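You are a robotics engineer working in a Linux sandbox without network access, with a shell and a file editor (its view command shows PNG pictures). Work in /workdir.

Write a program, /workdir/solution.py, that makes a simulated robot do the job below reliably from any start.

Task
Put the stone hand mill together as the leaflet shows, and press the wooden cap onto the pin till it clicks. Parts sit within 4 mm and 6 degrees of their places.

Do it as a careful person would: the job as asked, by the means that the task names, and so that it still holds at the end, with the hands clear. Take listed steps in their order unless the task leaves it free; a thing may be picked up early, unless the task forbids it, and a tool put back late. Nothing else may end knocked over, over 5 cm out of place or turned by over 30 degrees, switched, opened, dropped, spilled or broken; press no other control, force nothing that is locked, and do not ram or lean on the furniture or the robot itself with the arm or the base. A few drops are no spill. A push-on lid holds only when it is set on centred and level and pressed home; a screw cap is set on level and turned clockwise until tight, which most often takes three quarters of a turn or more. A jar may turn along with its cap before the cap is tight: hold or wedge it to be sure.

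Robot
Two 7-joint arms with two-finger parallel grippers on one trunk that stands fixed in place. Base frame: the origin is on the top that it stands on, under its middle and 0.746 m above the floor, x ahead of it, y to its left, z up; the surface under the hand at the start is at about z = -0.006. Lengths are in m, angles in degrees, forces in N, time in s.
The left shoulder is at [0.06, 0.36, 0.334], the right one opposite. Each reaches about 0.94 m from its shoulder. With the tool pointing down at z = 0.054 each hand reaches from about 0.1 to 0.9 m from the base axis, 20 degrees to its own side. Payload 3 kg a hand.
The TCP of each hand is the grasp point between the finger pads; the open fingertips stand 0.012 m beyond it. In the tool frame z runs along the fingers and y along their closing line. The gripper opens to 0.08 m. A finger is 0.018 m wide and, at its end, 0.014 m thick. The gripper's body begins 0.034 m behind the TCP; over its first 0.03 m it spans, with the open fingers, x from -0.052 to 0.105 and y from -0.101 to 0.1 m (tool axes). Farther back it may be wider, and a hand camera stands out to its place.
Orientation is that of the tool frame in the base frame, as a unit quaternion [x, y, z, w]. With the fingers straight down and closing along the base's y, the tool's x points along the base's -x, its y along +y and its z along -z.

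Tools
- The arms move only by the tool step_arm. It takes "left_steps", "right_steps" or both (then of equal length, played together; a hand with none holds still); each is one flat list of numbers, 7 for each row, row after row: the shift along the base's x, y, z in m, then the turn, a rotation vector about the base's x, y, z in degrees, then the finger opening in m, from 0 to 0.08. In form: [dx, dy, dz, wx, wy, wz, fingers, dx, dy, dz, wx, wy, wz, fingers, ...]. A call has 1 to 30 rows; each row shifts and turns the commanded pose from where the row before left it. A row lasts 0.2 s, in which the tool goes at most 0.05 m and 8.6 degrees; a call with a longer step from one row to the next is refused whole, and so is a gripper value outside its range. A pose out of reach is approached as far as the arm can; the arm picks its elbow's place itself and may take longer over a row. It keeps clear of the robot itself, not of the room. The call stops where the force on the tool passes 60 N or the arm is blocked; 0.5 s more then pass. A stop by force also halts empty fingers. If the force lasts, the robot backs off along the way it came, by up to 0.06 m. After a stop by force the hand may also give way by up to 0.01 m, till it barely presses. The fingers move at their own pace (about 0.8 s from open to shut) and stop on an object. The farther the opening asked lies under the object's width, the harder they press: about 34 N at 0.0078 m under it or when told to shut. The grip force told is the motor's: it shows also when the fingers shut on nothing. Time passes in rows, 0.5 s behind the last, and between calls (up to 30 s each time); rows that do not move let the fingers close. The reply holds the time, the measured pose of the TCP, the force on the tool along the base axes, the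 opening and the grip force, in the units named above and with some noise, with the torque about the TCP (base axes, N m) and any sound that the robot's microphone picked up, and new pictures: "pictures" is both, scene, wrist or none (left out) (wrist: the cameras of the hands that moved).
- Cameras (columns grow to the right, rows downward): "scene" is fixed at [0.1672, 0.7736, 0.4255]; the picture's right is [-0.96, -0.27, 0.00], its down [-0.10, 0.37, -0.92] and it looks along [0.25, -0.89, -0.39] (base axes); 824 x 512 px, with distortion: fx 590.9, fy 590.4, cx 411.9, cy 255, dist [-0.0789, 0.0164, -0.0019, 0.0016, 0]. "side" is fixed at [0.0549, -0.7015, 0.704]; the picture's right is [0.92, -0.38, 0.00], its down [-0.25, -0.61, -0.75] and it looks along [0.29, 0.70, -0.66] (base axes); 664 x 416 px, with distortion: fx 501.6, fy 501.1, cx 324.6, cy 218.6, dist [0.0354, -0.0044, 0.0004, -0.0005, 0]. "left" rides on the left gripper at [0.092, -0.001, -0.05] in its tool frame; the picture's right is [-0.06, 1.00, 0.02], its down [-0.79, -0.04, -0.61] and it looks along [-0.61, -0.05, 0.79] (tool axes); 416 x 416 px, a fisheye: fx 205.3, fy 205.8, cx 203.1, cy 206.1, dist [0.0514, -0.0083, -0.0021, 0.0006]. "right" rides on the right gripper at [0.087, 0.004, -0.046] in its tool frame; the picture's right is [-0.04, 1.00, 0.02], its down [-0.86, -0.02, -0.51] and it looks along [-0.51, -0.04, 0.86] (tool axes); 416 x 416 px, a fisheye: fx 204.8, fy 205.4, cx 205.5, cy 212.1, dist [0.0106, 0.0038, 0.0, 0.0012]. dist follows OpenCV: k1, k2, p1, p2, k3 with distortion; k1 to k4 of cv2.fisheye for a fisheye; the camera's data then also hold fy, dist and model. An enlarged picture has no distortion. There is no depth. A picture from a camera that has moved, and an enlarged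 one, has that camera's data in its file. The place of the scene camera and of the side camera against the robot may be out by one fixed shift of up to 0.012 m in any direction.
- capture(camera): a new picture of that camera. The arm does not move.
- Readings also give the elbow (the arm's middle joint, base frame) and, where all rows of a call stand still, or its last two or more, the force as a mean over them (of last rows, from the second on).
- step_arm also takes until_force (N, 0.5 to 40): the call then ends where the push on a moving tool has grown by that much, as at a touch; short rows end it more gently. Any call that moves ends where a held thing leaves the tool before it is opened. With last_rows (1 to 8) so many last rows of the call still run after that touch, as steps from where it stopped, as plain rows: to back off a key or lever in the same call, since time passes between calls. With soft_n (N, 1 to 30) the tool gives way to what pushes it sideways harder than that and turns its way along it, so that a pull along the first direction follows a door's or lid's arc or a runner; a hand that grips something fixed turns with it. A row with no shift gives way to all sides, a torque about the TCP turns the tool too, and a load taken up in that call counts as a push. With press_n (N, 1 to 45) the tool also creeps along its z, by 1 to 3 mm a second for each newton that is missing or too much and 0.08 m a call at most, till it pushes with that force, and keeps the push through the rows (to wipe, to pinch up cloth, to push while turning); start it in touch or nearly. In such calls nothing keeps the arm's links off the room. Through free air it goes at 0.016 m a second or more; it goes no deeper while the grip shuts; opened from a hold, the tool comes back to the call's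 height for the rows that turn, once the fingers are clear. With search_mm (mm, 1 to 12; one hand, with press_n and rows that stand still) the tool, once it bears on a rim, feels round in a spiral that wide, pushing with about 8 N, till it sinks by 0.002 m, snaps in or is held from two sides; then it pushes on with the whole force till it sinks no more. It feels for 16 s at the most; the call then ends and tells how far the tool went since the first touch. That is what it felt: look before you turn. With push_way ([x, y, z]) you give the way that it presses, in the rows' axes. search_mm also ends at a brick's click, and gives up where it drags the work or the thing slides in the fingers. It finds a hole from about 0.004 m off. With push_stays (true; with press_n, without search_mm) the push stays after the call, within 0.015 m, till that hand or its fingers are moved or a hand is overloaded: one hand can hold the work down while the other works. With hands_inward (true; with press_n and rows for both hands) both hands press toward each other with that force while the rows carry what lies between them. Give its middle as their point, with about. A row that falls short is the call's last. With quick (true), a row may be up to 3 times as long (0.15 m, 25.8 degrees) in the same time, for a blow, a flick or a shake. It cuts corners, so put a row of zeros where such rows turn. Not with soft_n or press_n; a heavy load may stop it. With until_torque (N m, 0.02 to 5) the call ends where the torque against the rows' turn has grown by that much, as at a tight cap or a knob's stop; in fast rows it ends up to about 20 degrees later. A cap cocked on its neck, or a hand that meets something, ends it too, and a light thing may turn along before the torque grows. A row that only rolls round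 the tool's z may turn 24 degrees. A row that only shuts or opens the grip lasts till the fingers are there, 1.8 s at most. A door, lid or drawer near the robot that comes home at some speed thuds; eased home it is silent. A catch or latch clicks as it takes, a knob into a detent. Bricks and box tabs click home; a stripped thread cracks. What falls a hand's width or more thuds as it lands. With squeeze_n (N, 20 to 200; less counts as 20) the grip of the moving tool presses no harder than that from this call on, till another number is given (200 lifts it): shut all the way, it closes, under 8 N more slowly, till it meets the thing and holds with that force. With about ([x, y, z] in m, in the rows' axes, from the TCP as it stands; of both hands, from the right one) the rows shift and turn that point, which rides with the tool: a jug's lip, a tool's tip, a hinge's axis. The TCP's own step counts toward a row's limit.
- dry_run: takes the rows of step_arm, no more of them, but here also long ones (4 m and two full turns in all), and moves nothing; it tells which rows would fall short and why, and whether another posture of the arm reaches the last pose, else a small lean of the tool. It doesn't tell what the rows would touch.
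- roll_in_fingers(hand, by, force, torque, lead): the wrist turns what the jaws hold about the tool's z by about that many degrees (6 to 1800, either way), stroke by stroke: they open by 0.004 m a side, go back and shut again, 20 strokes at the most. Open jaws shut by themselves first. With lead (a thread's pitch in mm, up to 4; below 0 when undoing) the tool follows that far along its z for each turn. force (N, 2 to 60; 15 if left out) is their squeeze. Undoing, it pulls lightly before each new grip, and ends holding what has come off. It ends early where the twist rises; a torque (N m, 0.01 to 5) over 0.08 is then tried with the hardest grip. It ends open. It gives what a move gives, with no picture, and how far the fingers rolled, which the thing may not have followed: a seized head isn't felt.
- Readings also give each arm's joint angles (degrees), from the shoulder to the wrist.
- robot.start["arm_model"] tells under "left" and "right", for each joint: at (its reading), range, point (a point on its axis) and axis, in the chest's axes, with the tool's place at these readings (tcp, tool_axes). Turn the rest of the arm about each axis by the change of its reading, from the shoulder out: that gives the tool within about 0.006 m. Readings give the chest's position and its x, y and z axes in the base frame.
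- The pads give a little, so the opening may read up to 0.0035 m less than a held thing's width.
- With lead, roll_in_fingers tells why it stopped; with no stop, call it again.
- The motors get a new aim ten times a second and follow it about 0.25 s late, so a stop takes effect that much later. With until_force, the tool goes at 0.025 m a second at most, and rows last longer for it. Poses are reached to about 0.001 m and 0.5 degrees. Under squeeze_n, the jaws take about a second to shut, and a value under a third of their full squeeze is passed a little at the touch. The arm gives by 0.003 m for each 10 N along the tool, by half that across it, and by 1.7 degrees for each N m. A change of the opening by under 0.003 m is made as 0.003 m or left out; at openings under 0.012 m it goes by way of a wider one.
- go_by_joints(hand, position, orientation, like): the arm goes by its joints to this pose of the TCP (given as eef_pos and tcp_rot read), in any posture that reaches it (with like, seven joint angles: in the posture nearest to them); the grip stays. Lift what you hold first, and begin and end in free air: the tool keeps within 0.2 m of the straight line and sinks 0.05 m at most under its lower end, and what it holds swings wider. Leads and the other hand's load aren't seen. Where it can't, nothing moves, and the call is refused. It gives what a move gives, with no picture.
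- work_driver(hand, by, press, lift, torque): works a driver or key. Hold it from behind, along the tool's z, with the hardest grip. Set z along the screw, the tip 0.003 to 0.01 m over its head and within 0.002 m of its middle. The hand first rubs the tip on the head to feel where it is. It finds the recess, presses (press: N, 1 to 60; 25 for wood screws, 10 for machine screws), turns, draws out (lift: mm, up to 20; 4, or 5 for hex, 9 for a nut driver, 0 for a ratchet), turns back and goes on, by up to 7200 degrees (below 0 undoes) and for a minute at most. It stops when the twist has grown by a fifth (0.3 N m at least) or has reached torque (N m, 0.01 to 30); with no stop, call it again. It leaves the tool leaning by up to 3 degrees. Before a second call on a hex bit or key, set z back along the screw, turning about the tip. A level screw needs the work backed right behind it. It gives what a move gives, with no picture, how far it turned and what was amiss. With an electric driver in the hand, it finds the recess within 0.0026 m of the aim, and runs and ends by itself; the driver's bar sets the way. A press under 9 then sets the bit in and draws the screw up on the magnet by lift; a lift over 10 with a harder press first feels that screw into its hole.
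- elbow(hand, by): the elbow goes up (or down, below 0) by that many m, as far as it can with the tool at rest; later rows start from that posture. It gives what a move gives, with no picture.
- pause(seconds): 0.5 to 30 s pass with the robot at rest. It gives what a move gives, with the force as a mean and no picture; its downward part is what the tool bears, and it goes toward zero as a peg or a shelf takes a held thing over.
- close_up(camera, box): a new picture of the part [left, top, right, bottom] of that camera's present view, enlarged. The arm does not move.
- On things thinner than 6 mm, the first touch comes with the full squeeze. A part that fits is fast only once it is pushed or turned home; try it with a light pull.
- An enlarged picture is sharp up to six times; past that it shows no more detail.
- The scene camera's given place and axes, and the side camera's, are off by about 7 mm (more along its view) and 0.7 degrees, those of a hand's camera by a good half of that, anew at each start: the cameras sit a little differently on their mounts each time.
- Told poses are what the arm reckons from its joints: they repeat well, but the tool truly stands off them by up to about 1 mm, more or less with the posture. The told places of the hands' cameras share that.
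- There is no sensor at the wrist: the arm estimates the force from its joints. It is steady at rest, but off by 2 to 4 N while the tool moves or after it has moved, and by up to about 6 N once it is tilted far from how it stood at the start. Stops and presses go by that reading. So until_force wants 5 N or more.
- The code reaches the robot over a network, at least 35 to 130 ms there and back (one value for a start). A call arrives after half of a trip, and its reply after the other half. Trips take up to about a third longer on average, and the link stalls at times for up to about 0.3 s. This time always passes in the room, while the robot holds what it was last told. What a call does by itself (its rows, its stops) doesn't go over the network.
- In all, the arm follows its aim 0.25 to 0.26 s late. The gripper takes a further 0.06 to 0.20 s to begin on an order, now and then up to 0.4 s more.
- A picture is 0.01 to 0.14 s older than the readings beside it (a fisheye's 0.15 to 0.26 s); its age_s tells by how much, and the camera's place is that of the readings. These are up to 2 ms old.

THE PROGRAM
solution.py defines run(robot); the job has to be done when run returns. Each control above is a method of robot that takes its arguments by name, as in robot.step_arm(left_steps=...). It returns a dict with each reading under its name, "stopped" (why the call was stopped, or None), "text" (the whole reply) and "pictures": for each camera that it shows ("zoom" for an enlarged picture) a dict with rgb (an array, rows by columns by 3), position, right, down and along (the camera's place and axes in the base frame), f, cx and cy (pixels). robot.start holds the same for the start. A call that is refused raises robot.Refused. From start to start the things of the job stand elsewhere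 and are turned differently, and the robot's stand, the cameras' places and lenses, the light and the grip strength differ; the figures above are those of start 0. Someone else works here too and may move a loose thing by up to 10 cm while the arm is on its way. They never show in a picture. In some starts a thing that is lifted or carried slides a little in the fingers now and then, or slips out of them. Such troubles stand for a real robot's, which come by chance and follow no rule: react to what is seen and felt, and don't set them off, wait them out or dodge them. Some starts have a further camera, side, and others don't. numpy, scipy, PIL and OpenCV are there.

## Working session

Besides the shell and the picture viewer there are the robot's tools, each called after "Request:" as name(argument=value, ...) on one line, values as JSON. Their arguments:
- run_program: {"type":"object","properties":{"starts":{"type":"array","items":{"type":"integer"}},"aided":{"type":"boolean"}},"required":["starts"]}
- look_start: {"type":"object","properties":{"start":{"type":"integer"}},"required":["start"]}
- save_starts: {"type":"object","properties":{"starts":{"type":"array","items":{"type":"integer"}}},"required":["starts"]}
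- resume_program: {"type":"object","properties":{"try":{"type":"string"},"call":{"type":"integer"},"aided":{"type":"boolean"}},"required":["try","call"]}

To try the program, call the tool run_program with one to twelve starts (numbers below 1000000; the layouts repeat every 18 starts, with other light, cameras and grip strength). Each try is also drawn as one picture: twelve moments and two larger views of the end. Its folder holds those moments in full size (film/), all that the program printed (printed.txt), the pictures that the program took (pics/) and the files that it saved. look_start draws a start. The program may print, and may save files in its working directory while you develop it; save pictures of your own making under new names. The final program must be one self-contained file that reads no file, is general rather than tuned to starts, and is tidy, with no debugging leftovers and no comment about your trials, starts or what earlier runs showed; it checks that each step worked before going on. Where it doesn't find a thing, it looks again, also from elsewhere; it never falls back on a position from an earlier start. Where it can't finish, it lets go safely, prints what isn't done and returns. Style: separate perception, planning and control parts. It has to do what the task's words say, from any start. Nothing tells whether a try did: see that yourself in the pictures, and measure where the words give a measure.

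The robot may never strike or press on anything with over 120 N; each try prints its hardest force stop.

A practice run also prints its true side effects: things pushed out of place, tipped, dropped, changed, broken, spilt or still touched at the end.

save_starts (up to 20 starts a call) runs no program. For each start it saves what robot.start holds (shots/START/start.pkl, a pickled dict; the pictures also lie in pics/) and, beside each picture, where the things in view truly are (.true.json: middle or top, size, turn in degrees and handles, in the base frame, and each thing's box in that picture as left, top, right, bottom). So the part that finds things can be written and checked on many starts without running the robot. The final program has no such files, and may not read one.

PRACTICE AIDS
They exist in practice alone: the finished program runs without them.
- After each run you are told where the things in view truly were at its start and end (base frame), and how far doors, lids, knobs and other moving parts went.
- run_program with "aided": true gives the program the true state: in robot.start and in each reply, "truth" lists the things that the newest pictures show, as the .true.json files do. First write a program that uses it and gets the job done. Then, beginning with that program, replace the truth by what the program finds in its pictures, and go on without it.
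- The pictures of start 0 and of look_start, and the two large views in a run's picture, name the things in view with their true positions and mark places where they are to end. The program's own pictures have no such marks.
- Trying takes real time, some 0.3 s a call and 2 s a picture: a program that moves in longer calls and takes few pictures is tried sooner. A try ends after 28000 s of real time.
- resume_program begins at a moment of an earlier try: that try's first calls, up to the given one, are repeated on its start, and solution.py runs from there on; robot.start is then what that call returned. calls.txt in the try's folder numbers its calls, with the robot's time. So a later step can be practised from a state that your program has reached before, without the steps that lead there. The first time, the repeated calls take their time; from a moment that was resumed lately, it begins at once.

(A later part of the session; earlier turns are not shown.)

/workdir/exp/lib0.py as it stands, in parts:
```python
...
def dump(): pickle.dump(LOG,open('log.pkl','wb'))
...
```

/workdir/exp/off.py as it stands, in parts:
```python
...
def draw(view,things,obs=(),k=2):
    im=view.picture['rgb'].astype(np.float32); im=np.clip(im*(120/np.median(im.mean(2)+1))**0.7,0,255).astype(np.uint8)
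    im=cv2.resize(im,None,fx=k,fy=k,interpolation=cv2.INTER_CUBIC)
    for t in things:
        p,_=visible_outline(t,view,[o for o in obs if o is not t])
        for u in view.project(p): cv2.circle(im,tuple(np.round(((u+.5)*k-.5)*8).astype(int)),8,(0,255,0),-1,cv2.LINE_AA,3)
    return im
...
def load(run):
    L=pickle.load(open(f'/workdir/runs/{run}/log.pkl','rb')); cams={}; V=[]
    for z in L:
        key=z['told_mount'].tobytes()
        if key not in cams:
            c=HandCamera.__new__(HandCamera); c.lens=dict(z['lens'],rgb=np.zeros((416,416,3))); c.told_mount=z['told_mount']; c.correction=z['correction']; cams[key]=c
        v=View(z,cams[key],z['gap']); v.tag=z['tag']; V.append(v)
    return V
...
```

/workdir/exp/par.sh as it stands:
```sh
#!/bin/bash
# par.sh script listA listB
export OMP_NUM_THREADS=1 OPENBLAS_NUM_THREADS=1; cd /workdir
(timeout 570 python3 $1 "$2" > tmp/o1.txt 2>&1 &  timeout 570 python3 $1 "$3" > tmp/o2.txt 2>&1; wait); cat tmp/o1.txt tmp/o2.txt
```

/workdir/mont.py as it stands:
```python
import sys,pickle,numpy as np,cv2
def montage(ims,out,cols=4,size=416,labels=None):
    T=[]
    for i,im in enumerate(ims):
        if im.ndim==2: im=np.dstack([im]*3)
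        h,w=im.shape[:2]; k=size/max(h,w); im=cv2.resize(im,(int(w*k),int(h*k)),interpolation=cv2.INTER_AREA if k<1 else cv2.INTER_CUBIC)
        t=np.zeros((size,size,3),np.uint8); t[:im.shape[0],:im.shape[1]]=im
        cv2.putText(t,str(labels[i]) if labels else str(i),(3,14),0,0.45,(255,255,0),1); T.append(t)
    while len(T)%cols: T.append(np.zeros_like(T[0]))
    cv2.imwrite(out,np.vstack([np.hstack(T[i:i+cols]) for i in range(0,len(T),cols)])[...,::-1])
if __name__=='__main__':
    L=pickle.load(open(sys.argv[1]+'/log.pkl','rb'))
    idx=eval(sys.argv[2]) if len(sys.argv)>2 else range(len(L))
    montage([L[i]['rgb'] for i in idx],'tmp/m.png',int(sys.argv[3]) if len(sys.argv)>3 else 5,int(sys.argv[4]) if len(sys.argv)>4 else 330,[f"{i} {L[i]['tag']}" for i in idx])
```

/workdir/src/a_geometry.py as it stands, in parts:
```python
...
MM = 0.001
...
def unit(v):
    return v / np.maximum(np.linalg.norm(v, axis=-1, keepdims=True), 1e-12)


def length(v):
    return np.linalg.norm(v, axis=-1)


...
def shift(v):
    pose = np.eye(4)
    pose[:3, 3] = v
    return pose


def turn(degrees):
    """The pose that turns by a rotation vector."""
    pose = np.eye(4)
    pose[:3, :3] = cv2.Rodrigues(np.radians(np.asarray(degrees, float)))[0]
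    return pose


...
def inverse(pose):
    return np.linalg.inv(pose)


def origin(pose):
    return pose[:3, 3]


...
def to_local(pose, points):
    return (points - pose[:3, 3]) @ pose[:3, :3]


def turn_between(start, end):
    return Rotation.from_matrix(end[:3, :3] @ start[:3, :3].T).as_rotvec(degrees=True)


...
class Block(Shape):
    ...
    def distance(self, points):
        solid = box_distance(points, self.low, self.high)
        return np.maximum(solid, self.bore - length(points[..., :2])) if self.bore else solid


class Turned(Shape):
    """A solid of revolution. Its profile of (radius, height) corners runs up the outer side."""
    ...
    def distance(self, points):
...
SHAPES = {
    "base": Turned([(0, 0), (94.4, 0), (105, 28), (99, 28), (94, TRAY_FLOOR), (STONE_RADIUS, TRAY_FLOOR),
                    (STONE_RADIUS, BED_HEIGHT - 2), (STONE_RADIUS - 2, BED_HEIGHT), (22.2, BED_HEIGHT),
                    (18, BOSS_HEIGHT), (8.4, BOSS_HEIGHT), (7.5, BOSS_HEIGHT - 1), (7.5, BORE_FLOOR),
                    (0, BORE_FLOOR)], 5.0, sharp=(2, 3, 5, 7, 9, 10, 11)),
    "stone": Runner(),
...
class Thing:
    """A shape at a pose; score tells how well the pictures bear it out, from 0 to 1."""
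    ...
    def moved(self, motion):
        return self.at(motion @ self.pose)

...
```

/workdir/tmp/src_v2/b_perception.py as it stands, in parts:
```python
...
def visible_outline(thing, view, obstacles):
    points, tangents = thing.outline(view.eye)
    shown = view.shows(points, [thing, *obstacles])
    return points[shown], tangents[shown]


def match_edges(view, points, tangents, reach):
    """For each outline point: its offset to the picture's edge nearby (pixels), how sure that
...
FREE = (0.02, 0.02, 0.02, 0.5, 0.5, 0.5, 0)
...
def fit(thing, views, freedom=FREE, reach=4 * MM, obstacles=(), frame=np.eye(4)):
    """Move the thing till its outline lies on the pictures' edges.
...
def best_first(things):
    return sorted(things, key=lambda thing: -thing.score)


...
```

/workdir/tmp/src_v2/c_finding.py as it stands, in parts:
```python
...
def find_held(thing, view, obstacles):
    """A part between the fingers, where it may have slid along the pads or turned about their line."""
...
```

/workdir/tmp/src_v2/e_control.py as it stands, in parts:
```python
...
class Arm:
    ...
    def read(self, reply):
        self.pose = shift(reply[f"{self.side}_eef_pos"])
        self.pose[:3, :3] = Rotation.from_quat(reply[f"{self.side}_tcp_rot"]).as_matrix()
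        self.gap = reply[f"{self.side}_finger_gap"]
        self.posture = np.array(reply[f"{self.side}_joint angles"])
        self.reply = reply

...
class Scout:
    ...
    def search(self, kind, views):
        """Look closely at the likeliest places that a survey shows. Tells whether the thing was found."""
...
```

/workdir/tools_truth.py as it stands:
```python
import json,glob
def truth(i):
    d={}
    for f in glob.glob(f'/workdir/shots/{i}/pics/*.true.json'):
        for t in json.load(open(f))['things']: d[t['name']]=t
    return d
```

View /workdir/tmp/m.png

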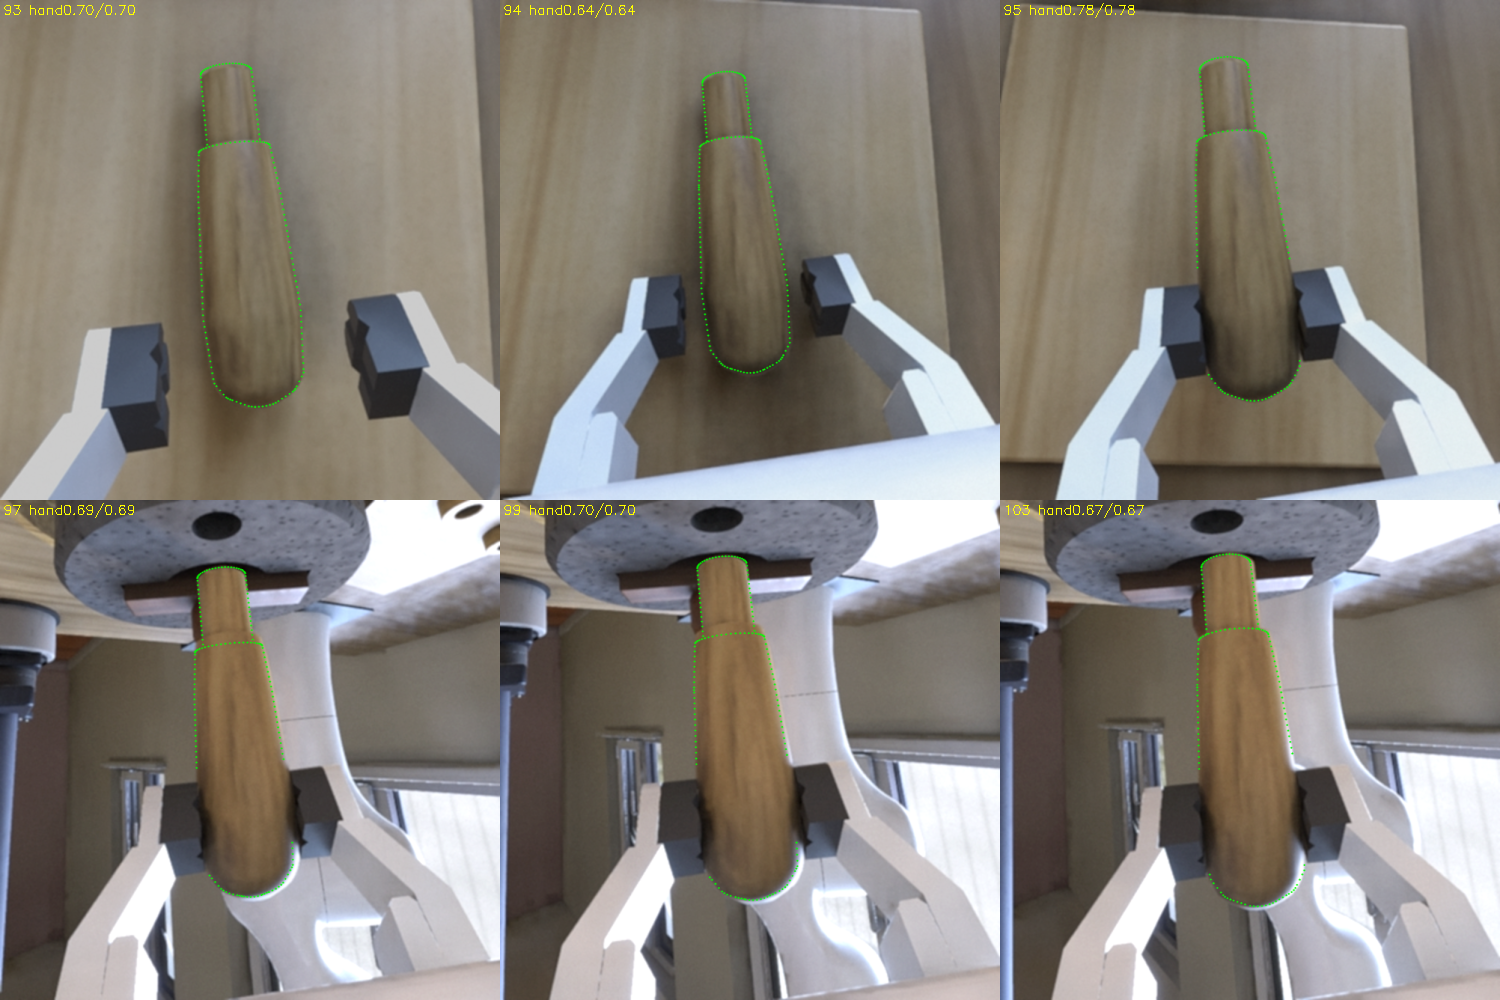

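```bash
cd /workdir && cat > exp/k11.py <<'EOF'
exec(open('exp/off.py').read())
for run in eval(sys.argv[1]):
    V=load(run); ld=None; line=''
    for i,v in enumerate(V):
        F=[Thing(*f) for f in v.picture.get('fits',[])]
        if not F: continue
        T=v.picture.get('arm_pose')
        if 'confirm' in v.tag:
            ld=F[-1].moved(inverse(T))
            if line: print(run[-2:],line)
            line=''
        elif 'check_load' in v.tag and ld is not None:
            t=ld.moved(T)
            give = 0.1 if t.kind in ("stone", "bridge") else 0.01
            null=best_first([fit(t,[v],(0.15*MM,1*MM,0.15*MM,give,0.003,give,0),r*MM,(),v.tool) for r in (1,2)])[0]
            loose=find_held(t,v,[])
            d=lambda a:np.round((origin(a.pose)-origin(t.pose))@T[:3,:3]*1e3,1)
            p=lambda a:(turn_between(t.pose,a.pose)@T[:3,1])
            line=(line or t.kind[:3])+f" |{i} {null.score:.2f} {length(d(null)):.1f} {p(null):.1f} ; {loose.score-null.score:+.2f} {length(d(loose)):.1f} {p(loose):.1f}"
            ld=(loose if loose.score>null.score+0.08 else null).moved(inverse(T))
    print(run[-2:],line)
EOF
exp/par.sh exp/k11.py "['027_start%d'%i for i in (24,27,28,30,31,35)]" "['022_start%d'%i for i in (21,22,23,25)]" | sort -k2,2 -s | cut -c1-230
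```

```text
24 bri |68 0.15 0.5 -0.1 ; +0.07 13.0 15.5 |69 0.04 0.1 -0.0 ; +0.18 8.2 19.2
24 bri |78 0.08 0.0 0.0 ; +0.13 5.0 -14.5 |79 0.15 0.1 0.0 ; +0.02 6.0 -1.8
24 bri |85 0.87 0.3 -0.0 ; +0.00 0.4 -0.3 |86 0.85 0.2 -0.0 ; +0.03 0.6 -1.5
24 bri |92 0.88 0.2 0.1 ; +0.02 0.1 0.3 |95 0.92 0.1 0.1 ; +0.01 0.1 0.3
27 bri |62 0.53 0.1 -0.0 ; +0.35 3.0 -0.7 |63 0.80 0.2 0.0 ; +0.07 0.5 -0.1
27 bri |72 0.84 0.1 0.0 ; +0.03 0.2 0.2 |75 0.84 0.3 -0.0 ; +0.05 0.4 0.3
28 bri |62 0.82 0.1 0.0 ; -0.01 0.5 0.4 |65 0.75 0.1 0.0 ; +0.13 0.9 0.5
30 bri |78 0.89 0.0 0.1 ; +0.02 0.3 0.5 |81 0.92 0.3 0.0 ; +0.00 0.5 0.3
31 bri |71 0.28 0.5 0.0 ; +0.48 2.5 3.7 |74 0.86 0.8 0.1 ; +0.01 0.9 0.3
35 bri |62 0.87 0.4 0.0 ; +0.03 0.8 0.4 |63 0.85 0.0 0.0 ; +0.03 0.4 0.3
35 bri |85 0.83 0.1 -0.0 ; +0.10 0.6 -0.5 |88 0.81 0.1 0.0 ; +0.00 0.2 0.3
21 bri |59 0.50 1.0 0.0 ; +0.38 1.7 2.3 |60 0.86 0.1 -0.0 ; +0.02 0.5 0.1
21 bri |65 0.91 0.3 0.0 ; +0.01 0.6 0.2 |68 0.87 0.4 -0.0 ; +0.03 0.7 0.1
22 bri |59 0.55 0.2 0.0 ; +0.36 2.5 -0.9 |62 0.79 0.6 -0.0 ; -0.02 1.3 -2.8
23 bri |87 0.70 0.3 0.0 ; +0.25 1.6 -0.0 |88 0.65 0.3 -0.0 ; +0.31 1.3 0.1
23 bri |94 0.92 0.1 0.0 ; +0.06 0.4 0.7 |95 0.90 0.1 0.0 ; +0.01 0.3 0.7
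23 bri |101 0.36 0.2 0.0 ; +0.18 6.7 2.0 |102 0.42 0.2 -0.0 ; +0.52 10.4 0.1
23 bri |108 0.84 0.4 0.0 ; +0.02 0.4 0.0 |111 0.89 0.1 -0.0 ; +0.03 0.3 -0.1 |114 0.88 0.0 0.0 ; +0.02 0.4 -0.0
25 bri |68 0.81 0.3 0.0 ; +0.08 0.5 0.6 |69 0.83 0.0 0.0 ; +0.07 0.7 -0.5
25 bri |75 0.89 0.3 -0.0 ; +0.06 0.9 -2.5
25 bri |90 0.87 0.2 0.1 ; +0.01 0.3 0.2 |93 0.52 0.2 -0.0 ; +0.34 1.3 0.3
24 cap |101 0.57 0.4 0.0 ; +0.39 3.2 -1.8 |103 0.98 0.2 -0.0 ; +0.00 0.4 -0.2
27 cap |81 0.91 1.2 0.0 ; +0.01 1.3 1.1 |83 0.69 0.3 0.0 ; +0.17 1.1 2.2
28 cap |71 0.87 0.5 -0.0 ; +0.06 0.5 2.8 |73 0.76 0.1 0.0 ; +0.16 1.4 9.3
30 cap |87 0.63 1.0 -0.0 ; +0.33 3.0 -0.4 |89 0.86 0.3 -0.0 ; +0.01 0.5 0.1
31 cap |80 0.66 0.2 -0.0 ; +0.29 0.8 -2.2 |82 0.96 0.1 0.0 ; +0.00 0.2 -0.1
35 cap |94 0.62 0.7 -0.0 ; +0.32 1.0 5.7 |96 0.90 0.3 0.0 ; +0.03 0.7 2.4
21 cap |74 0.82 0.4 -0.0 ; +0.16 0.9 2.7 |76 0.94 0.4 0.0 ; +0.01 0.5 -0.2
22 cap |68 0.95 0.1 0.0 ; +0.01 0.2 1.1 |70 0.90 0.2 0.0 ; +0.05 0.9 5.5
23 cap |120 0.66 0.5 -0.0 ; +0.31 2.2 -0.3 |122 0.97 0.3 0.0 ; +0.01 0.5 -0.0
25 cap |99 0.55 0.9 -0.0 ; +0.42 3.6 -2.2 |101 0.88 0.7 0.0 ; +0.06 0.8 0.2
24 han |118 0.79 0.3 -0.0 ; +0.02 0.5 -0.8 |120 0.78 0.1 -0.0 ; +0.01 0.3 -0.4
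27 han |98 0.59 0.6 -0.0 ; +0.15 1.6 -1.1 |100 0.71 0.1 -0.0 ; -0.01 0.2 -0.3
28 han |88 0.71 0.3 0.0 ; +0.10 2.0 1.4 |89 0.77 0.2 -0.0 ; +0.06 0.3 -1.1
28 han |95 0.63 0.3 -0.0 ; +0.14 0.4 -1.0 |97 0.36 0.3 -0.0 ; +0.33 3.1 4.1 |99 0.66 0.3 0.0 ; +0.05 1.9 -1.5 |101 0.46 0.1 0.0 ; +0.21 3.0 2.3 |103 0.48 0.8 0.0 ; +0.19 5.0 -7.5 |104 0.30 1.1 0.0 ; +0.26 5.3 -3.6
28 han |115 0.69 0.1 -0.0 ; +0.07 0.6 -0.4 |117 0.72 0.3 -0.0 ; +0.03 0.7 0.7
30 han |104 0.65 0.7 0.0 ; +0.04 0.8 0.5 |105 0.73 0.1 -0.0 ; +0.14 0.5 1.8
30 han |111 0.58 0.3 0.0 ; +0.18 2.6 -2.0 |113 0.61 0.0 -0.0 ; +0.20 0.5 -0.7 |115 0.62 0.1 -0.0 ; +0.18 1.7 -1.0
31 han |97 0.73 0.3 -0.0 ; +0.04 0.6 -0.8 |99 0.73 0.2 -0.0 ; +0.01 0.5 -0.9
35 han |111 0.63 0.2 -0.0 ; +0.06 0.5 -0.2 |113 0.53 0.1 -0.0 ; +0.17 1.2 -0.5 |115 0.67 0.2 -0.0 ; +0.02 0.6 0.5
21 han |85 0.71 0.0 -0.0 ; +0.14 1.1 -1.0 |87 0.81 0.1 -0.0 ; -0.01 0.1 -0.0
22 han |79 0.75 0.4 -0.0 ; +0.06 0.8 -0.8 |81 0.74 0.2 -0.0 ; +0.07 0.9 -0.9
23 han |131 0.76 0.2 0.0 ; +0.07 0.6 -0.9 |133 0.72 0.0 -0.0 ; +0.05 0.3 -0.9
25 han |110 0.68 0.4 -0.0 ; +0.16 0.7 -0.9 |112 0.64 0.0 0.0 ; +0.04 0.6 1.6
24 pin |43 0.84 0.2 0.0 ; +0.03 0.6 -1.0 |45 0.79 0.3 0.0 ; +0.04 0.7 -1.1
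27 pin |43 0.48 0.1 -0.0 ; +0.33 1.0 0.1 |45 0.55 0.1 0.0 ; +0.23 0.5 -0.6
28 pin |43 0.37 0.2 -0.0 ; +0.43 5.0 -0.1 |45 0.79 0.4 -0.0 ; +0.01 0.5 -0.4
30 pin |43 0.66 0.1 -0.0 ; +0.12 1.0 -0.2 |45 0.79 0.5 0.0 ; +0.02 0.5 -0.2
31 pin |52 0.84 0.8 -0.0 ; +0.02 0.8 -0.5 |54 0.83 0.2 0.0 ; +0.03 0.4 -0.5
35 pin |43 0.92 0.3 -0.0 ; +0.01 0.6 -0.0 |45 0.88 0.3 0.0 ; +0.01 0.5 -0.1
21 pin |43 0.80 0.8 0.0 ; +0.03 1.0 -0.8 |45 0.81 0.2 -0.0 ; -0.01 0.4 -0.3
22 pin |43 0.80 0.6 0.1 ; +0.06 0.9 -0.2 |45 0.77 0.2 -0.0 ; -0.00 0.3 -0.4
23 pin |43 0.81 0.5 -0.0 ; +0.00 0.5 -0.1 |45 0.71 0.3 0.0 ; +0.05 0.8 -0.4
25 pin |52 0.64 0.4 -0.0 ; +0.19 1.7 -0.5 |54 0.80 0.1 -0.0 ; +0.02 0.3 0.2
24 sto |54 0.73 0.2 0.0 ; +0.03 0.3 0.4 |56 0.66 0.4 -0.0 ; +0.08 0.8 0.3
27 sto |54 0.68 0.3 0.0 ; +0.06 0.2 0.4 |56 0.65 0.0 0.0 ; +0.07 0.4 0.4
28 sto |54 0.67 0.1 0.0 ; +0.11 0.6 -0.0 |56 0.64 0.1 -0.0 ; +0.13 0.6 -0.1
30 sto |54 0.46 1.2 -0.0 ; +0.32 1.6 0.4 |56 0.73 0.3 0.0 ; +0.05 0.6 -0.1
31 sto |63 0.34 0.6 0.0 ; +0.43 1.9 0.4 |65 0.71 0.2 -0.0 ; +0.01 0.2 -0.0
35 sto |54 0.65 0.4 -0.0 ; +0.12 0.6 0.1 |56 0.70 0.3 -0.0 ; +0.04 0.4 -0.1
21 sto |51 0.56 0.5 -0.0 ; +0.20 1.5 0.2 |53 0.73 0.3 -0.0 ; +0.01 0.5 -0.0
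22 sto |51 0.67 0.7 0.0 ; +0.11 0.9 0.4 |53 0.69 0.3 -0.0 ; +0.06 0.7 0.1
23 sto |79 0.69 0.4 -0.0 ; +0.10 0.7 0.1 |81 0.19 0.1 -0.0 ; +0.59 7.4 -0.1
25 sto |60 0.50 0.6 0.0 ; +0.23 0.8 0.8 |62 0.60 0.4 -0.0 ; +0.08 0.9 0.7
```

```bash
cd /workdir && cat > exp/k12.py <<'EOF'
exec(open('exp/off.py').read())
V=load('027_start28'); ims=[]
ld=Thing(*V[95].picture['fits'][-1]).moved(inverse(V[95].picture['arm_pose']))
for i in (95,97,99):
    v=V[i]; T=v.picture['arm_pose']; ims.append(draw(v,[ld.moved(T)]))
    print(i,(origin(v.tool)-origin(T))*1e3,turn_between(T,v.tool),v.picture['f'],v.size)
montage(ims,'tmp/m.png',3,640,['95','97','99'])
EOF
python3 exp/k12.py
```

```text
95 [ 0.0148 -0.1772 -0.1487] [-0.1249 -0.0784 -0.0801] 293.5 [416 416]
97 [ 0.1016 -0.1609  0.1088] [-0.1179 -0.1537  0.1019] 290.8 [416 416]
99 [ 0.0881 -0.0524 -0.1656] [-0.0081 -0.119  -0.1024] 304.2 [416 416]
```

View /workdir/tmp/m.png

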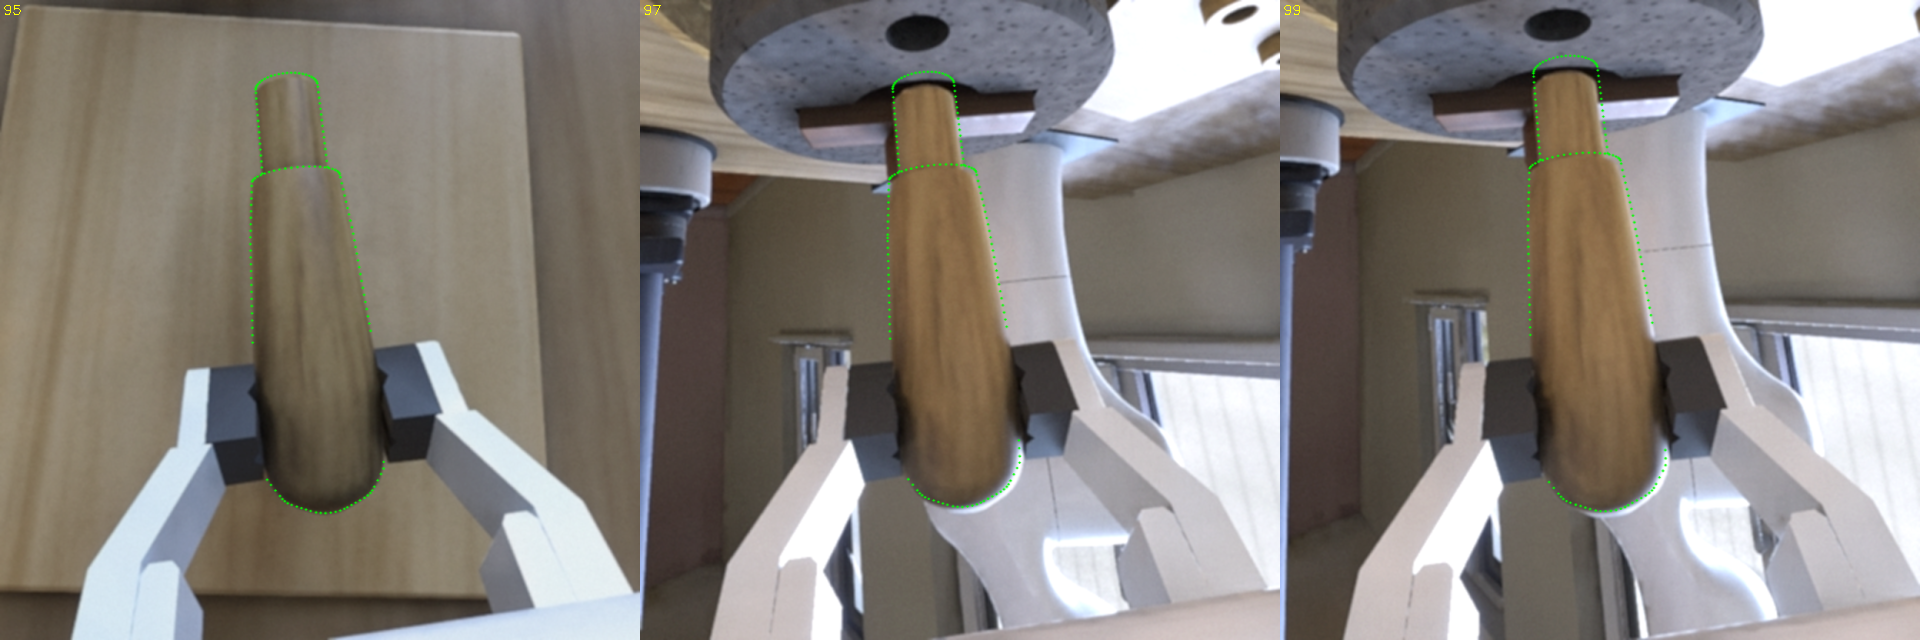

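```bash
cd /workdir && sed -i 's/(0.15\*MM,1\*MM,0.15\*MM,give,0.003,give,0),r\*MM,(),v.tool) for r in (1,2)/(1*MM,1*MM,1*MM,give,0.005,give,0),r*MM,(),v.tool) for r in (2,5)/' exp/k11.py && exp/par.sh exp/k11.py "['027_start%d'%i for i in (24,27,28,30,31,35)]" "['022_start%d'%i for i in (21,22,23,25)]" | sort -k2,2 -s | cut -c1-230 | grep -v -E "^.. sto"; for s in 30 35; do grep -A32 "insert.*handle" runs/027_start$s/trace.txt | grep -E "until|press_n|find_held|track" | cut -c1-190; done
```

```text
24 bri |68 0.15 0.4 -0.1 ; +0.07 13.0 15.5 |69 0.05 0.3 0.1 ; +0.15 9.9 19.4
24 bri |78 0.08 0.1 -0.0 ; +0.13 5.0 -14.5 |79 0.15 0.2 0.0 ; +0.03 6.0 -1.8
24 bri |85 0.87 0.4 0.0 ; +0.00 0.4 -0.3 |86 0.85 0.3 -0.0 ; +0.03 0.6 -1.5
24 bri |92 0.91 0.2 0.1 ; -0.00 0.1 0.3 |95 0.93 0.2 0.1 ; +0.00 0.2 0.3
27 bri |62 0.73 1.9 -0.0 ; +0.15 3.0 -0.7 |63 0.86 0.5 -0.0 ; -0.00 0.5 -0.1
27 bri |72 0.85 0.2 0.1 ; +0.01 0.2 0.2 |75 0.88 0.4 0.1 ; +0.00 0.4 0.3
28 bri |62 0.82 0.1 0.0 ; -0.01 0.5 0.4 |65 0.88 0.5 0.1 ; +0.00 0.8 0.5
30 bri |78 0.90 0.1 0.2 ; +0.01 0.3 0.5 |81 0.92 0.4 0.1 ; -0.00 0.6 0.2
31 bri |71 0.43 1.6 0.1 ; +0.33 2.5 3.7 |74 0.87 0.8 0.2 ; -0.00 0.9 0.3
35 bri |62 0.89 0.6 0.0 ; +0.01 0.8 0.4 |63 0.87 0.0 0.0 ; +0.00 0.1 0.3
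35 bri |85 0.92 0.8 -0.2 ; +0.02 0.6 -0.5 |88 0.82 0.1 -0.0 ; -0.00 0.1 -0.0
21 bri |59 0.72 1.5 0.0 ; +0.16 1.7 2.3 |60 0.88 0.3 0.0 ; +0.00 0.5 0.1
21 bri |65 0.92 0.5 0.1 ; -0.00 0.6 0.2 |68 0.90 0.5 0.0 ; +0.00 0.5 0.1
22 bri |59 0.82 1.8 0.0 ; +0.09 2.5 -0.9 |62 0.80 0.6 0.0 ; -0.03 1.3 -2.8
23 bri |87 0.94 1.3 0.0 ; +0.01 1.6 -0.0 |88 0.96 1.4 0.1 ; +0.01 1.6 0.1
23 bri |94 0.97 0.3 0.0 ; +0.01 0.4 0.7 |95 0.91 0.4 0.0 ; +0.00 0.5 0.7
23 bri |101 0.42 0.4 0.0 ; +0.12 6.7 2.0 |102 0.45 0.4 0.0 ; +0.49 10.4 0.1
23 bri |108 0.86 0.4 0.0 ; +0.00 0.4 0.0 |111 0.91 0.4 -0.0 ; +0.00 0.4 -0.1 |114 0.90 0.3 0.0 ; +0.00 0.3 -0.0
25 bri |68 0.86 0.5 0.1 ; +0.03 0.5 0.6 |69 0.89 0.6 0.0 ; +0.01 0.8 -0.0
25 bri |75 0.90 0.3 -0.0 ; +0.06 0.9 -2.5
25 bri |90 0.88 0.3 0.1 ; +0.00 0.3 0.2 |93 0.86 1.2 0.1 ; +0.01 1.3 0.3
24 cap |101 0.93 2.4 -0.0 ; +0.02 3.2 -1.8 |103 0.98 0.4 -0.0 ; +0.01 1.0 -1.9
27 cap |81 0.91 1.2 0.0 ; +0.01 1.3 1.1 |83 0.83 1.3 0.0 ; +0.02 1.2 2.3
28 cap |71 0.89 0.8 0.0 ; +0.04 0.5 2.8 |73 0.78 1.2 0.0 ; +0.13 1.8 9.3
30 cap |87 0.96 2.5 0.0 ; +0.01 3.0 -0.4 |89 0.87 0.3 -0.0 ; +0.00 0.4 -0.3
31 cap |80 0.93 1.9 -0.2 ; +0.02 0.8 -2.2 |82 0.93 0.1 -0.1 ; +0.03 1.3 -2.1
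35 cap |94 0.94 1.2 0.0 ; -0.00 1.0 5.7 |96 0.93 0.5 0.0 ; +0.00 0.6 0.3
21 cap |74 0.95 1.2 0.0 ; +0.03 0.9 2.7 |76 0.93 0.5 0.0 ; +0.01 0.7 2.4
22 cap |68 0.95 0.2 0.0 ; +0.00 0.2 1.1 |70 0.91 0.2 0.0 ; +0.05 0.9 5.5
23 cap |120 0.97 1.9 0.0 ; +0.00 2.2 -0.3 |122 0.98 0.6 -0.0 ; -0.00 0.7 -0.3
25 cap |99 0.96 2.7 -0.0 ; +0.02 3.6 -2.2 |101 0.93 0.8 -0.0 ; +0.01 1.0 -2.1
24 han |118 0.80 0.4 -0.0 ; +0.01 0.5 -0.8 |120 0.79 0.2 -0.0 ; +0.00 0.1 -0.3
27 han |98 0.65 0.7 -0.0 ; +0.09 1.6 -1.1 |100 0.71 0.1 -0.0 ; -0.00 0.2 -0.3
28 han |88 0.73 0.5 0.0 ; +0.08 2.0 1.4 |89 0.77 0.2 -0.1 ; +0.05 0.3 -1.1
28 han |95 0.74 0.7 -0.0 ; +0.04 0.4 -1.0 |97 0.50 1.1 -0.0 ; +0.19 3.3 1.5 |99 0.70 0.4 -0.0 ; +0.01 0.8 -0.5 |101 0.57 0.5 0.0 ; +0.10 4.5 3.7 |103 0.56 1.4 -0.0 ; +0.11 4.8 -7.3 |104 0.37 1.8 -0.0 ; +0.20 5.3 -3.6
28 han |115 0.75 0.5 -0.1 ; +0.00 0.6 -0.4 |117 0.72 0.2 0.0 ; +0.02 0.3 0.8
30 han |104 0.67 0.8 0.0 ; +0.03 0.8 0.5 |105 0.76 0.3 0.0 ; +0.10 0.6 1.8
30 han |111 0.70 0.5 0.0 ; +0.07 2.6 -2.0 |113 0.71 0.6 -0.0 ; +0.09 2.7 -2.6 |115 0.77 0.7 -0.0 ; +0.03 1.8 -1.1
31 han |97 0.76 0.5 -0.0 ; +0.00 0.6 -0.8 |99 0.73 0.3 0.0 ; +0.01 0.5 -0.8
35 han |111 0.68 0.4 -0.0 ; +0.00 0.5 -0.2 |113 0.70 0.6 -0.0 ; +0.01 0.9 -0.4 |115 0.69 0.3 0.0 ; +0.01 0.3 0.0
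21 han |85 0.79 0.6 -0.1 ; +0.06 1.1 -1.0 |87 0.78 0.2 -0.0 ; +0.02 0.5 -0.9
22 han |79 0.76 0.3 -0.1 ; +0.05 0.8 -0.8 |81 0.77 0.4 -0.0 ; +0.04 1.0 -0.9
23 han |131 0.80 0.3 -0.0 ; +0.03 0.6 -0.9 |133 0.73 0.4 -0.0 ; +0.04 0.4 -0.9
25 han |110 0.82 0.7 -0.1 ; +0.02 0.7 -0.9 |112 0.66 0.1 0.0 ; +0.01 0.5 0.9
24 pin |43 0.86 0.3 -0.1 ; +0.01 0.6 -1.0 |45 0.82 0.4 -0.1 ; +0.02 0.6 -1.0
27 pin |43 0.80 0.9 0.0 ; +0.01 1.0 0.1 |45 0.78 0.7 -0.0 ; -0.00 0.6 -0.5
28 pin |43 0.49 2.7 0.0 ; +0.30 5.0 -0.1 |45 0.79 0.4 -0.1 ; +0.01 0.5 -0.4
30 pin |43 0.77 0.7 -0.0 ; +0.01 1.0 -0.2 |45 0.81 0.6 -0.0 ; +0.01 0.8 -0.4
31 pin |52 0.84 0.8 -0.0 ; +0.01 0.8 -0.5 |54 0.85 0.2 -0.0 ; +0.01 0.4 -0.5
35 pin |43 0.93 0.5 -0.0 ; -0.00 0.6 -0.0 |45 0.89 0.2 -0.0 ; -0.00 0.3 -0.0
21 pin |43 0.84 0.8 -0.1 ; -0.01 1.0 -0.8 |45 0.80 0.2 -0.0 ; -0.00 0.3 -0.2
22 pin |43 0.86 0.7 -0.0 ; +0.00 0.9 -0.2 |45 0.77 0.2 -0.0 ; -0.00 0.2 -0.3
23 pin |43 0.81 0.5 -0.0 ; +0.00 0.5 -0.1 |45 0.75 0.6 -0.1 ; +0.00 0.8 -0.4
25 pin |52 0.82 1.2 -0.1 ; +0.02 1.7 -0.5 |54 0.81 0.4 -0.0 ; +0.01 0.5 -0.3
[740s c476 p112]   track stone([319.4  49.8  60.4] y-120 t0.1 q0.72) 0.3s
[740s c478 p113]   find_held handle([361.3  25.8 135.2] y-165 t0.4 q0.81) 0.1s
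[745s c480 p113]     r {'until_force': 8} ask [  0.   -0.1 -26.2] err [-0.1  0.  22.6] z 148.5 F [-1.6  0.6 -1.2] gap 24.9  stopped in row 6 (right hand): force
[748s c484 p114]   track stone([319.1  49.8  60.4] y-120 t0.1 q0.73) 0.3s
[748s c486 p115]   find_held handle([360.8  25.4 135.3] y-165 t1.0 q0.79) 0.1s
[753s c488 p115]     r {'until_force': 8} ask [ -0.1  -0.1 -26. ] err [ 0.2  0.4 22.6] z 149.0 F [ 0.7  0.7 -1.7] gap 24.9  stopped in row 6 (right hand): force
[770s c489 p115]     r {'press_n': 8, 'search_mm': 4} ask [0. 0. 0.] err [ -1.5   3.2 -27.2] z 121.8 F [ 0.1 -1.9 -1.3] gap 24.9  the right tool went since the first touch: [-0.0021, 0.0029,
[770s c490 p115]     r {'until_force': 6} ask [0. 0. 0.] err [0. 0. 0.] z 121.8 F [-0.2 -1.8 -1.7] gap 24.9  
[773s c494 p112]   track stone([ 279.8 -224.6   62.5] y89 t0.2 q0.59) 0.3s
[773s c496 p113]   find_held handle([ 229.5 -224.7  138.7] y-1 t0.6 q0.70) 0.1s
[780s c498 p113]     l {'until_force': 8} ask [ -0.   -0.1 -26.9] err [-0.  -0.5 23.2] z 147.6 F [-0.3  0.6  2.1] gap 25.5  stopped in row 7 (left hand): force
[782s c502 p114]   track stone([ 280.1 -224.8   62.5] y90 t0.2 q0.59) 0.3s
[782s c504 p115]   find_held handle([ 229.9 -223.7  138.5] y-1 t0.3 q0.69) 0.1s
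[790s c506 p115]     l {'until_force': 8} ask [  0.1  -0.2 -26.7] err [ 0.1 -0.2  1.6] z 125.8 F [-0.4  0.1  5.1] gap 25.5  
```

```bash
cd /workdir && grep -E "identify handle|refine handle" runs/027_start30/trace.txt runs/027_start28/trace.txt | cut -c1-150; cat > exp/k12.py <<'EOF'
exec(open('exp/off.py').read())
ims=[]
for run,idx in (('027_start30',(107,111)),('027_start28',(91,))):
  V=load(run)
  for i in idx:
    v=V[i]; ims.append(draw(v,[Thing(*v.picture['fits'][-1])],k=3))
montage(ims,'tmp/m.png',3,660,['','',''])
EOF
python3 exp/k12.py
```

```text
runs/027_start30/trace.txt:[172s c122 p31]   identify handle([ 255.6 -311.6    6.3] y-92 t85.6 q0.78) 1.6s
runs/027_start30/trace.txt:[706s c455 p108]   identify handle([ 409.6 -331.2    6.5] y-29 t86.2 q0.82) 1.7s
runs/027_start30/trace.txt:[791s c511 p121]   refine handle([362.5  26.2  98.5] y-165 t0.2 q0.87) 0.9s
runs/027_start28/trace.txt:[96s c70 p16]   identify handle([ 167.5 -261.3    9.2] y168 t87.0 q0.71) 1.5s
runs/027_start28/trace.txt:[587s c401 p92]   identify handle([310.5 139.1  17.6] y88 t86.4 q0.70) 2.6s
runs/027_start28/trace.txt:[721s c485 p106]   identify handle([162.7  13.6  43.6] y-129 t0.4 q0.85) 1.0s
runs/027_start28/trace.txt:[800s c546 p123]   refine handle([355.6 -60.6 104.8] y-134 t0.3 q0.80) 1.0sTraceback (most recent call last):
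  File "/workdir/exp/k12.py", line 6, in <module>
    v=V[i]; ims.append(draw(v,[Thing(*v.picture['fits'][-1])],k=3))
                                      ~~~~~~~~~^^^^^^^^
KeyError: 'fits'
```

View /workdir/tmp/m.png

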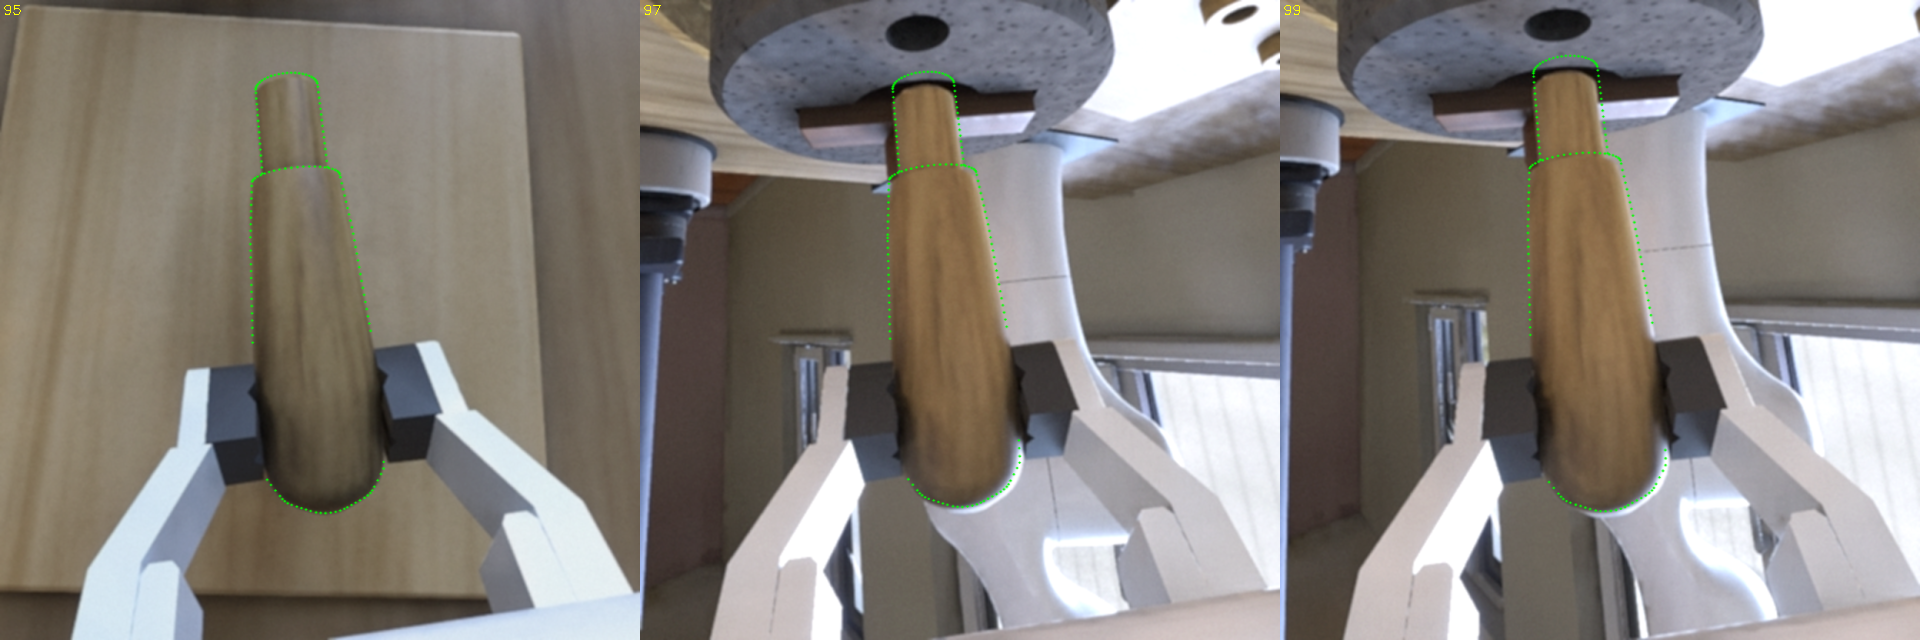

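```bash
cd /workdir && cat > exp/k13.py <<'EOF'
exec(open('exp/off.py').read())
import re
KIND='handle'
if len(sys.argv)>1: SHAPES[KIND]=Turned(eval(sys.argv[1]),1.5)
try: D=pickle.load(open('tmp/hd.pkl','rb'))
except Exception:
  D=[]
  for run in ['027_start%d'%i for i in (24,27,28,30,31,35)]+['022_start%d'%i for i in (21,22,23,25)]:
    V=load(run); s=[v for v in V if 'fits' in v.picture][-1].picture['fits'][0][2]
    for l in open(f'runs/{run}/trace.txt'):
        m=re.search(r'p(\d+)\] +identify handle\(\[(.*)\] y(\S+) t(\S+) q(\S+)\)',l)
        if m and float(m[5])>0.65:
            i=int(m[1]); t=Thing('handle',turn(float(m[3])*Z)@turn(float(m[4])*Y),s); t=t.moved(shift(np.array(m[2].split(),float)*MM-t.middle))
            D.append((run,t.pose,s,V[i-2:i+1]))
  pickle.dump(D,open('tmp/hd.pkl','wb'))
R={0:[],1:[]}; sc=[]
for run,P,s,views in D:
    t=fit(Thing(KIND,P,s),views,FREE,2*MM); sc.append(t.score)
    for v in views:
        p,tg=visible_outline(t,v,[]); off,sure,gain,span=match_edges(v,p,tg,1.2*MM)
        d=gain/length(gain)[:,None]**2*off[:,None]
        n=unit(gain); sg=np.sign(t.distance(p+n*3e-4)-t.distance(p-n*3e-4))
        loc=to_local(t.pose,p)/t.mm
        R[int(t.tilt>45)]+=[(z,length(l[:2]),o) for z,l,o,q in zip(loc[:,2],loc,(d*n).sum(1)*sg*1e3,sure) if q>0.4]
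print(np.round(sc,2),np.mean(sc))
for k in R:
    A=np.array(R[k]); out=[]
    for a,b in zip([-.1,.1,8,16,24.2,24.4,28,32,36,40,46,52,58,64,70,76,82,85.9,86.1,89.3,89.5,91.9],[.1,8,16,24.2,24.4,28,32,36,40,46,52,58,64,70,76,82,85.9,86.1,89.3,89.5,91.9,93]):
        m=(A[:,0]>=a)&(A[:,0]<b)
        if m.sum()>5: out.append(f'{a:.0f}-{b:.0f}:{np.median(A[m,2]):+.2f}')
    print('lying' if k else 'standing',' '.join(out))
EOF
python3 exp/k13.py
```

```text
[0.84 0.69 0.71 0.7  0.54 0.78 0.82 0.82 0.83 0.76 0.78 0.85 0.78] 0.7611490170012293
standing -0-0:-0.12 0-8:+0.06 8-16:+0.04 24-24:-0.01 24-28:+0.17 28-32:+0.28 32-36:+0.20 36-40:+0.01 40-46:-0.02 46-52:+0.01 52-58:+0.03 58-64:+0.03 64-70:+0.03 70-76:+0.01 76-82:+0.06 82-86:+0.08 86-86:-0.05 86-89:+0.09 89-90:-0.07
lying -0-0:-0.59 0-8:+0.08 8-16:+0.10 16-24:+0.11 24-24:+0.11 24-28:+0.04 28-32:+0.25 32-36:+0.15 36-40:-0.01 40-46:-0.00 46-52:+0.02 52-58:+0.03 58-64:+0.05 64-70:+0.07 70-76:+0.09 76-82:+0.12 82-86:+0.06 86-86:-0.12 86-89:+0.08 89-90:-0.17 90-92:-0.00 92-93:-0.04
```

```bash
cd /workdir && for p in "[(0,0),(7,0),(8,1.5),(8,24),(10.5,24),(11.5,30),(13.5,70),(12,86),(9.4,89.3),(4.7,92),(0,92)]" "[(0,0),(6.5,0),(8,1.5),(8,24),(10.5,24),(11.5,30),(13.5,70),(12,86),(7,91),(0,92)]" "[(0,0),(6.5,0),(8,2),(8,23),(10.5,24),(11.5,30),(13.5,70),(12,86),(8,91),(0,92)]" "[(0,0),(7,0),(8,1),(8,22),(10.5,24),(11.5,30),(13.5,70),(12,85),(8,90.5),(0,92)]"; do python3 exp/k13.py "$p"; done
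```

```text
[0.86 0.71 0.79 0.74 0.54 0.89 0.9  0.84 0.86 0.75 0.8  0.87 0.8 ] 0.7965011636645857
standing 0-8:+0.04 8-16:-0.09 16-24:-0.02 24-28:+0.01 28-32:-0.02 32-36:-0.02 36-40:-0.01 40-46:-0.03 46-52:-0.00 52-58:-0.01 58-64:-0.03 64-70:-0.05 70-76:-0.05 76-82:+0.02 82-86:+0.06 86-86:-0.05 86-89:+0.07 89-90:-0.01
lying -0-0:-0.16 0-8:-0.01 8-16:+0.02 16-24:+0.04 24-28:-0.00 28-32:-0.01 32-36:-0.01 36-40:+0.00 40-46:+0.01 46-52:+0.01 52-58:+0.00 58-64:-0.00 64-70:-0.01 70-76:+0.01 76-82:+0.06 82-86:+0.02 86-86:-0.19 86-89:+0.02 89-90:-0.09 90-92:+0.01 92-93:-0.08
[0.86 0.69 0.79 0.76 0.53 0.88 0.87 0.84 0.86 0.73 0.79 0.85 0.79] 0.7869604725115783
standing 0-8:+0.05 8-16:-0.09 16-24:-0.01 24-28:+0.01 28-32:-0.01 32-36:-0.02 36-40:-0.02 40-46:-0.02 46-52:-0.01 52-58:-0.01 58-64:-0.02 64-70:-0.04 70-76:-0.06 76-82:+0.02 82-86:+0.06 86-86:-0.04 86-89:+0.26 89-90:+0.15 90-92:+0.16
lying -0-0:-0.03 0-8:-0.01 8-16:+0.02 16-24:+0.04 24-28:+0.00 28-32:-0.02 32-36:-0.01 36-40:-0.01 40-46:+0.01 46-52:+0.01 52-58:+0.00 58-64:+0.00 64-70:-0.00 70-76:+0.01 76-82:+0.06 82-86:+0.02 86-86:-0.17 86-89:+0.31 89-90:+0.19 90-92:-0.04
[0.85 0.7  0.78 0.74 0.53 0.86 0.85 0.84 0.85 0.74 0.79 0.85 0.79] 0.7821008654962972
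standing 0-8:+0.10 8-16:-0.08 16-24:-0.05 24-28:-0.01 28-32:-0.02 32-36:-0.02 36-40:-0.02 40-46:-0.03 46-52:-0.01 52-58:-0.01 58-64:-0.03 64-70:-0.05 70-76:-0.05 76-82:+0.03 82-86:+0.07 86-86:-0.03 86-89:+0.21 90-92:-0.07
lying -0-0:-0.02 0-8:+0.01 8-16:+0.02 16-24:+0.01 24-28:+0.00 28-32:-0.01 32-36:-0.01 36-40:-0.00 40-46:+0.01 46-52:+0.01 52-58:+0.00 58-64:+0.00 64-70:-0.00 70-76:+0.01 76-82:+0.07 82-86:+0.04 86-86:-0.18 86-89:+0.03 90-92:-0.50
[0.84 0.69 0.77 0.74 0.53 0.84 0.85 0.82 0.84 0.73 0.8  0.83 0.77] 0.7724405267774668
standing 0-8:+0.04 8-16:-0.11 16-24:+0.12 24-28:+0.11 28-32:+0.02 32-36:+0.01 36-40:+0.00 40-46:-0.00 46-52:+0.02 52-58:+0.01 58-64:-0.01 64-70:-0.03 70-76:-0.05 76-82:+0.03 82-86:+0.04 86-89:+0.25 90-92:-0.11
lying -0-0:-0.02 0-8:-0.03 8-16:+0.01 16-24:+0.04 24-28:+0.03 28-32:+0.00 32-36:+0.00 36-40:+0.01 40-46:+0.02 46-52:+0.02 52-58:+0.01 58-64:+0.01 64-70:+0.00 70-76:+0.02 76-82:+0.11 82-86:+0.12 86-89:+0.46 90-92:-0.24
```

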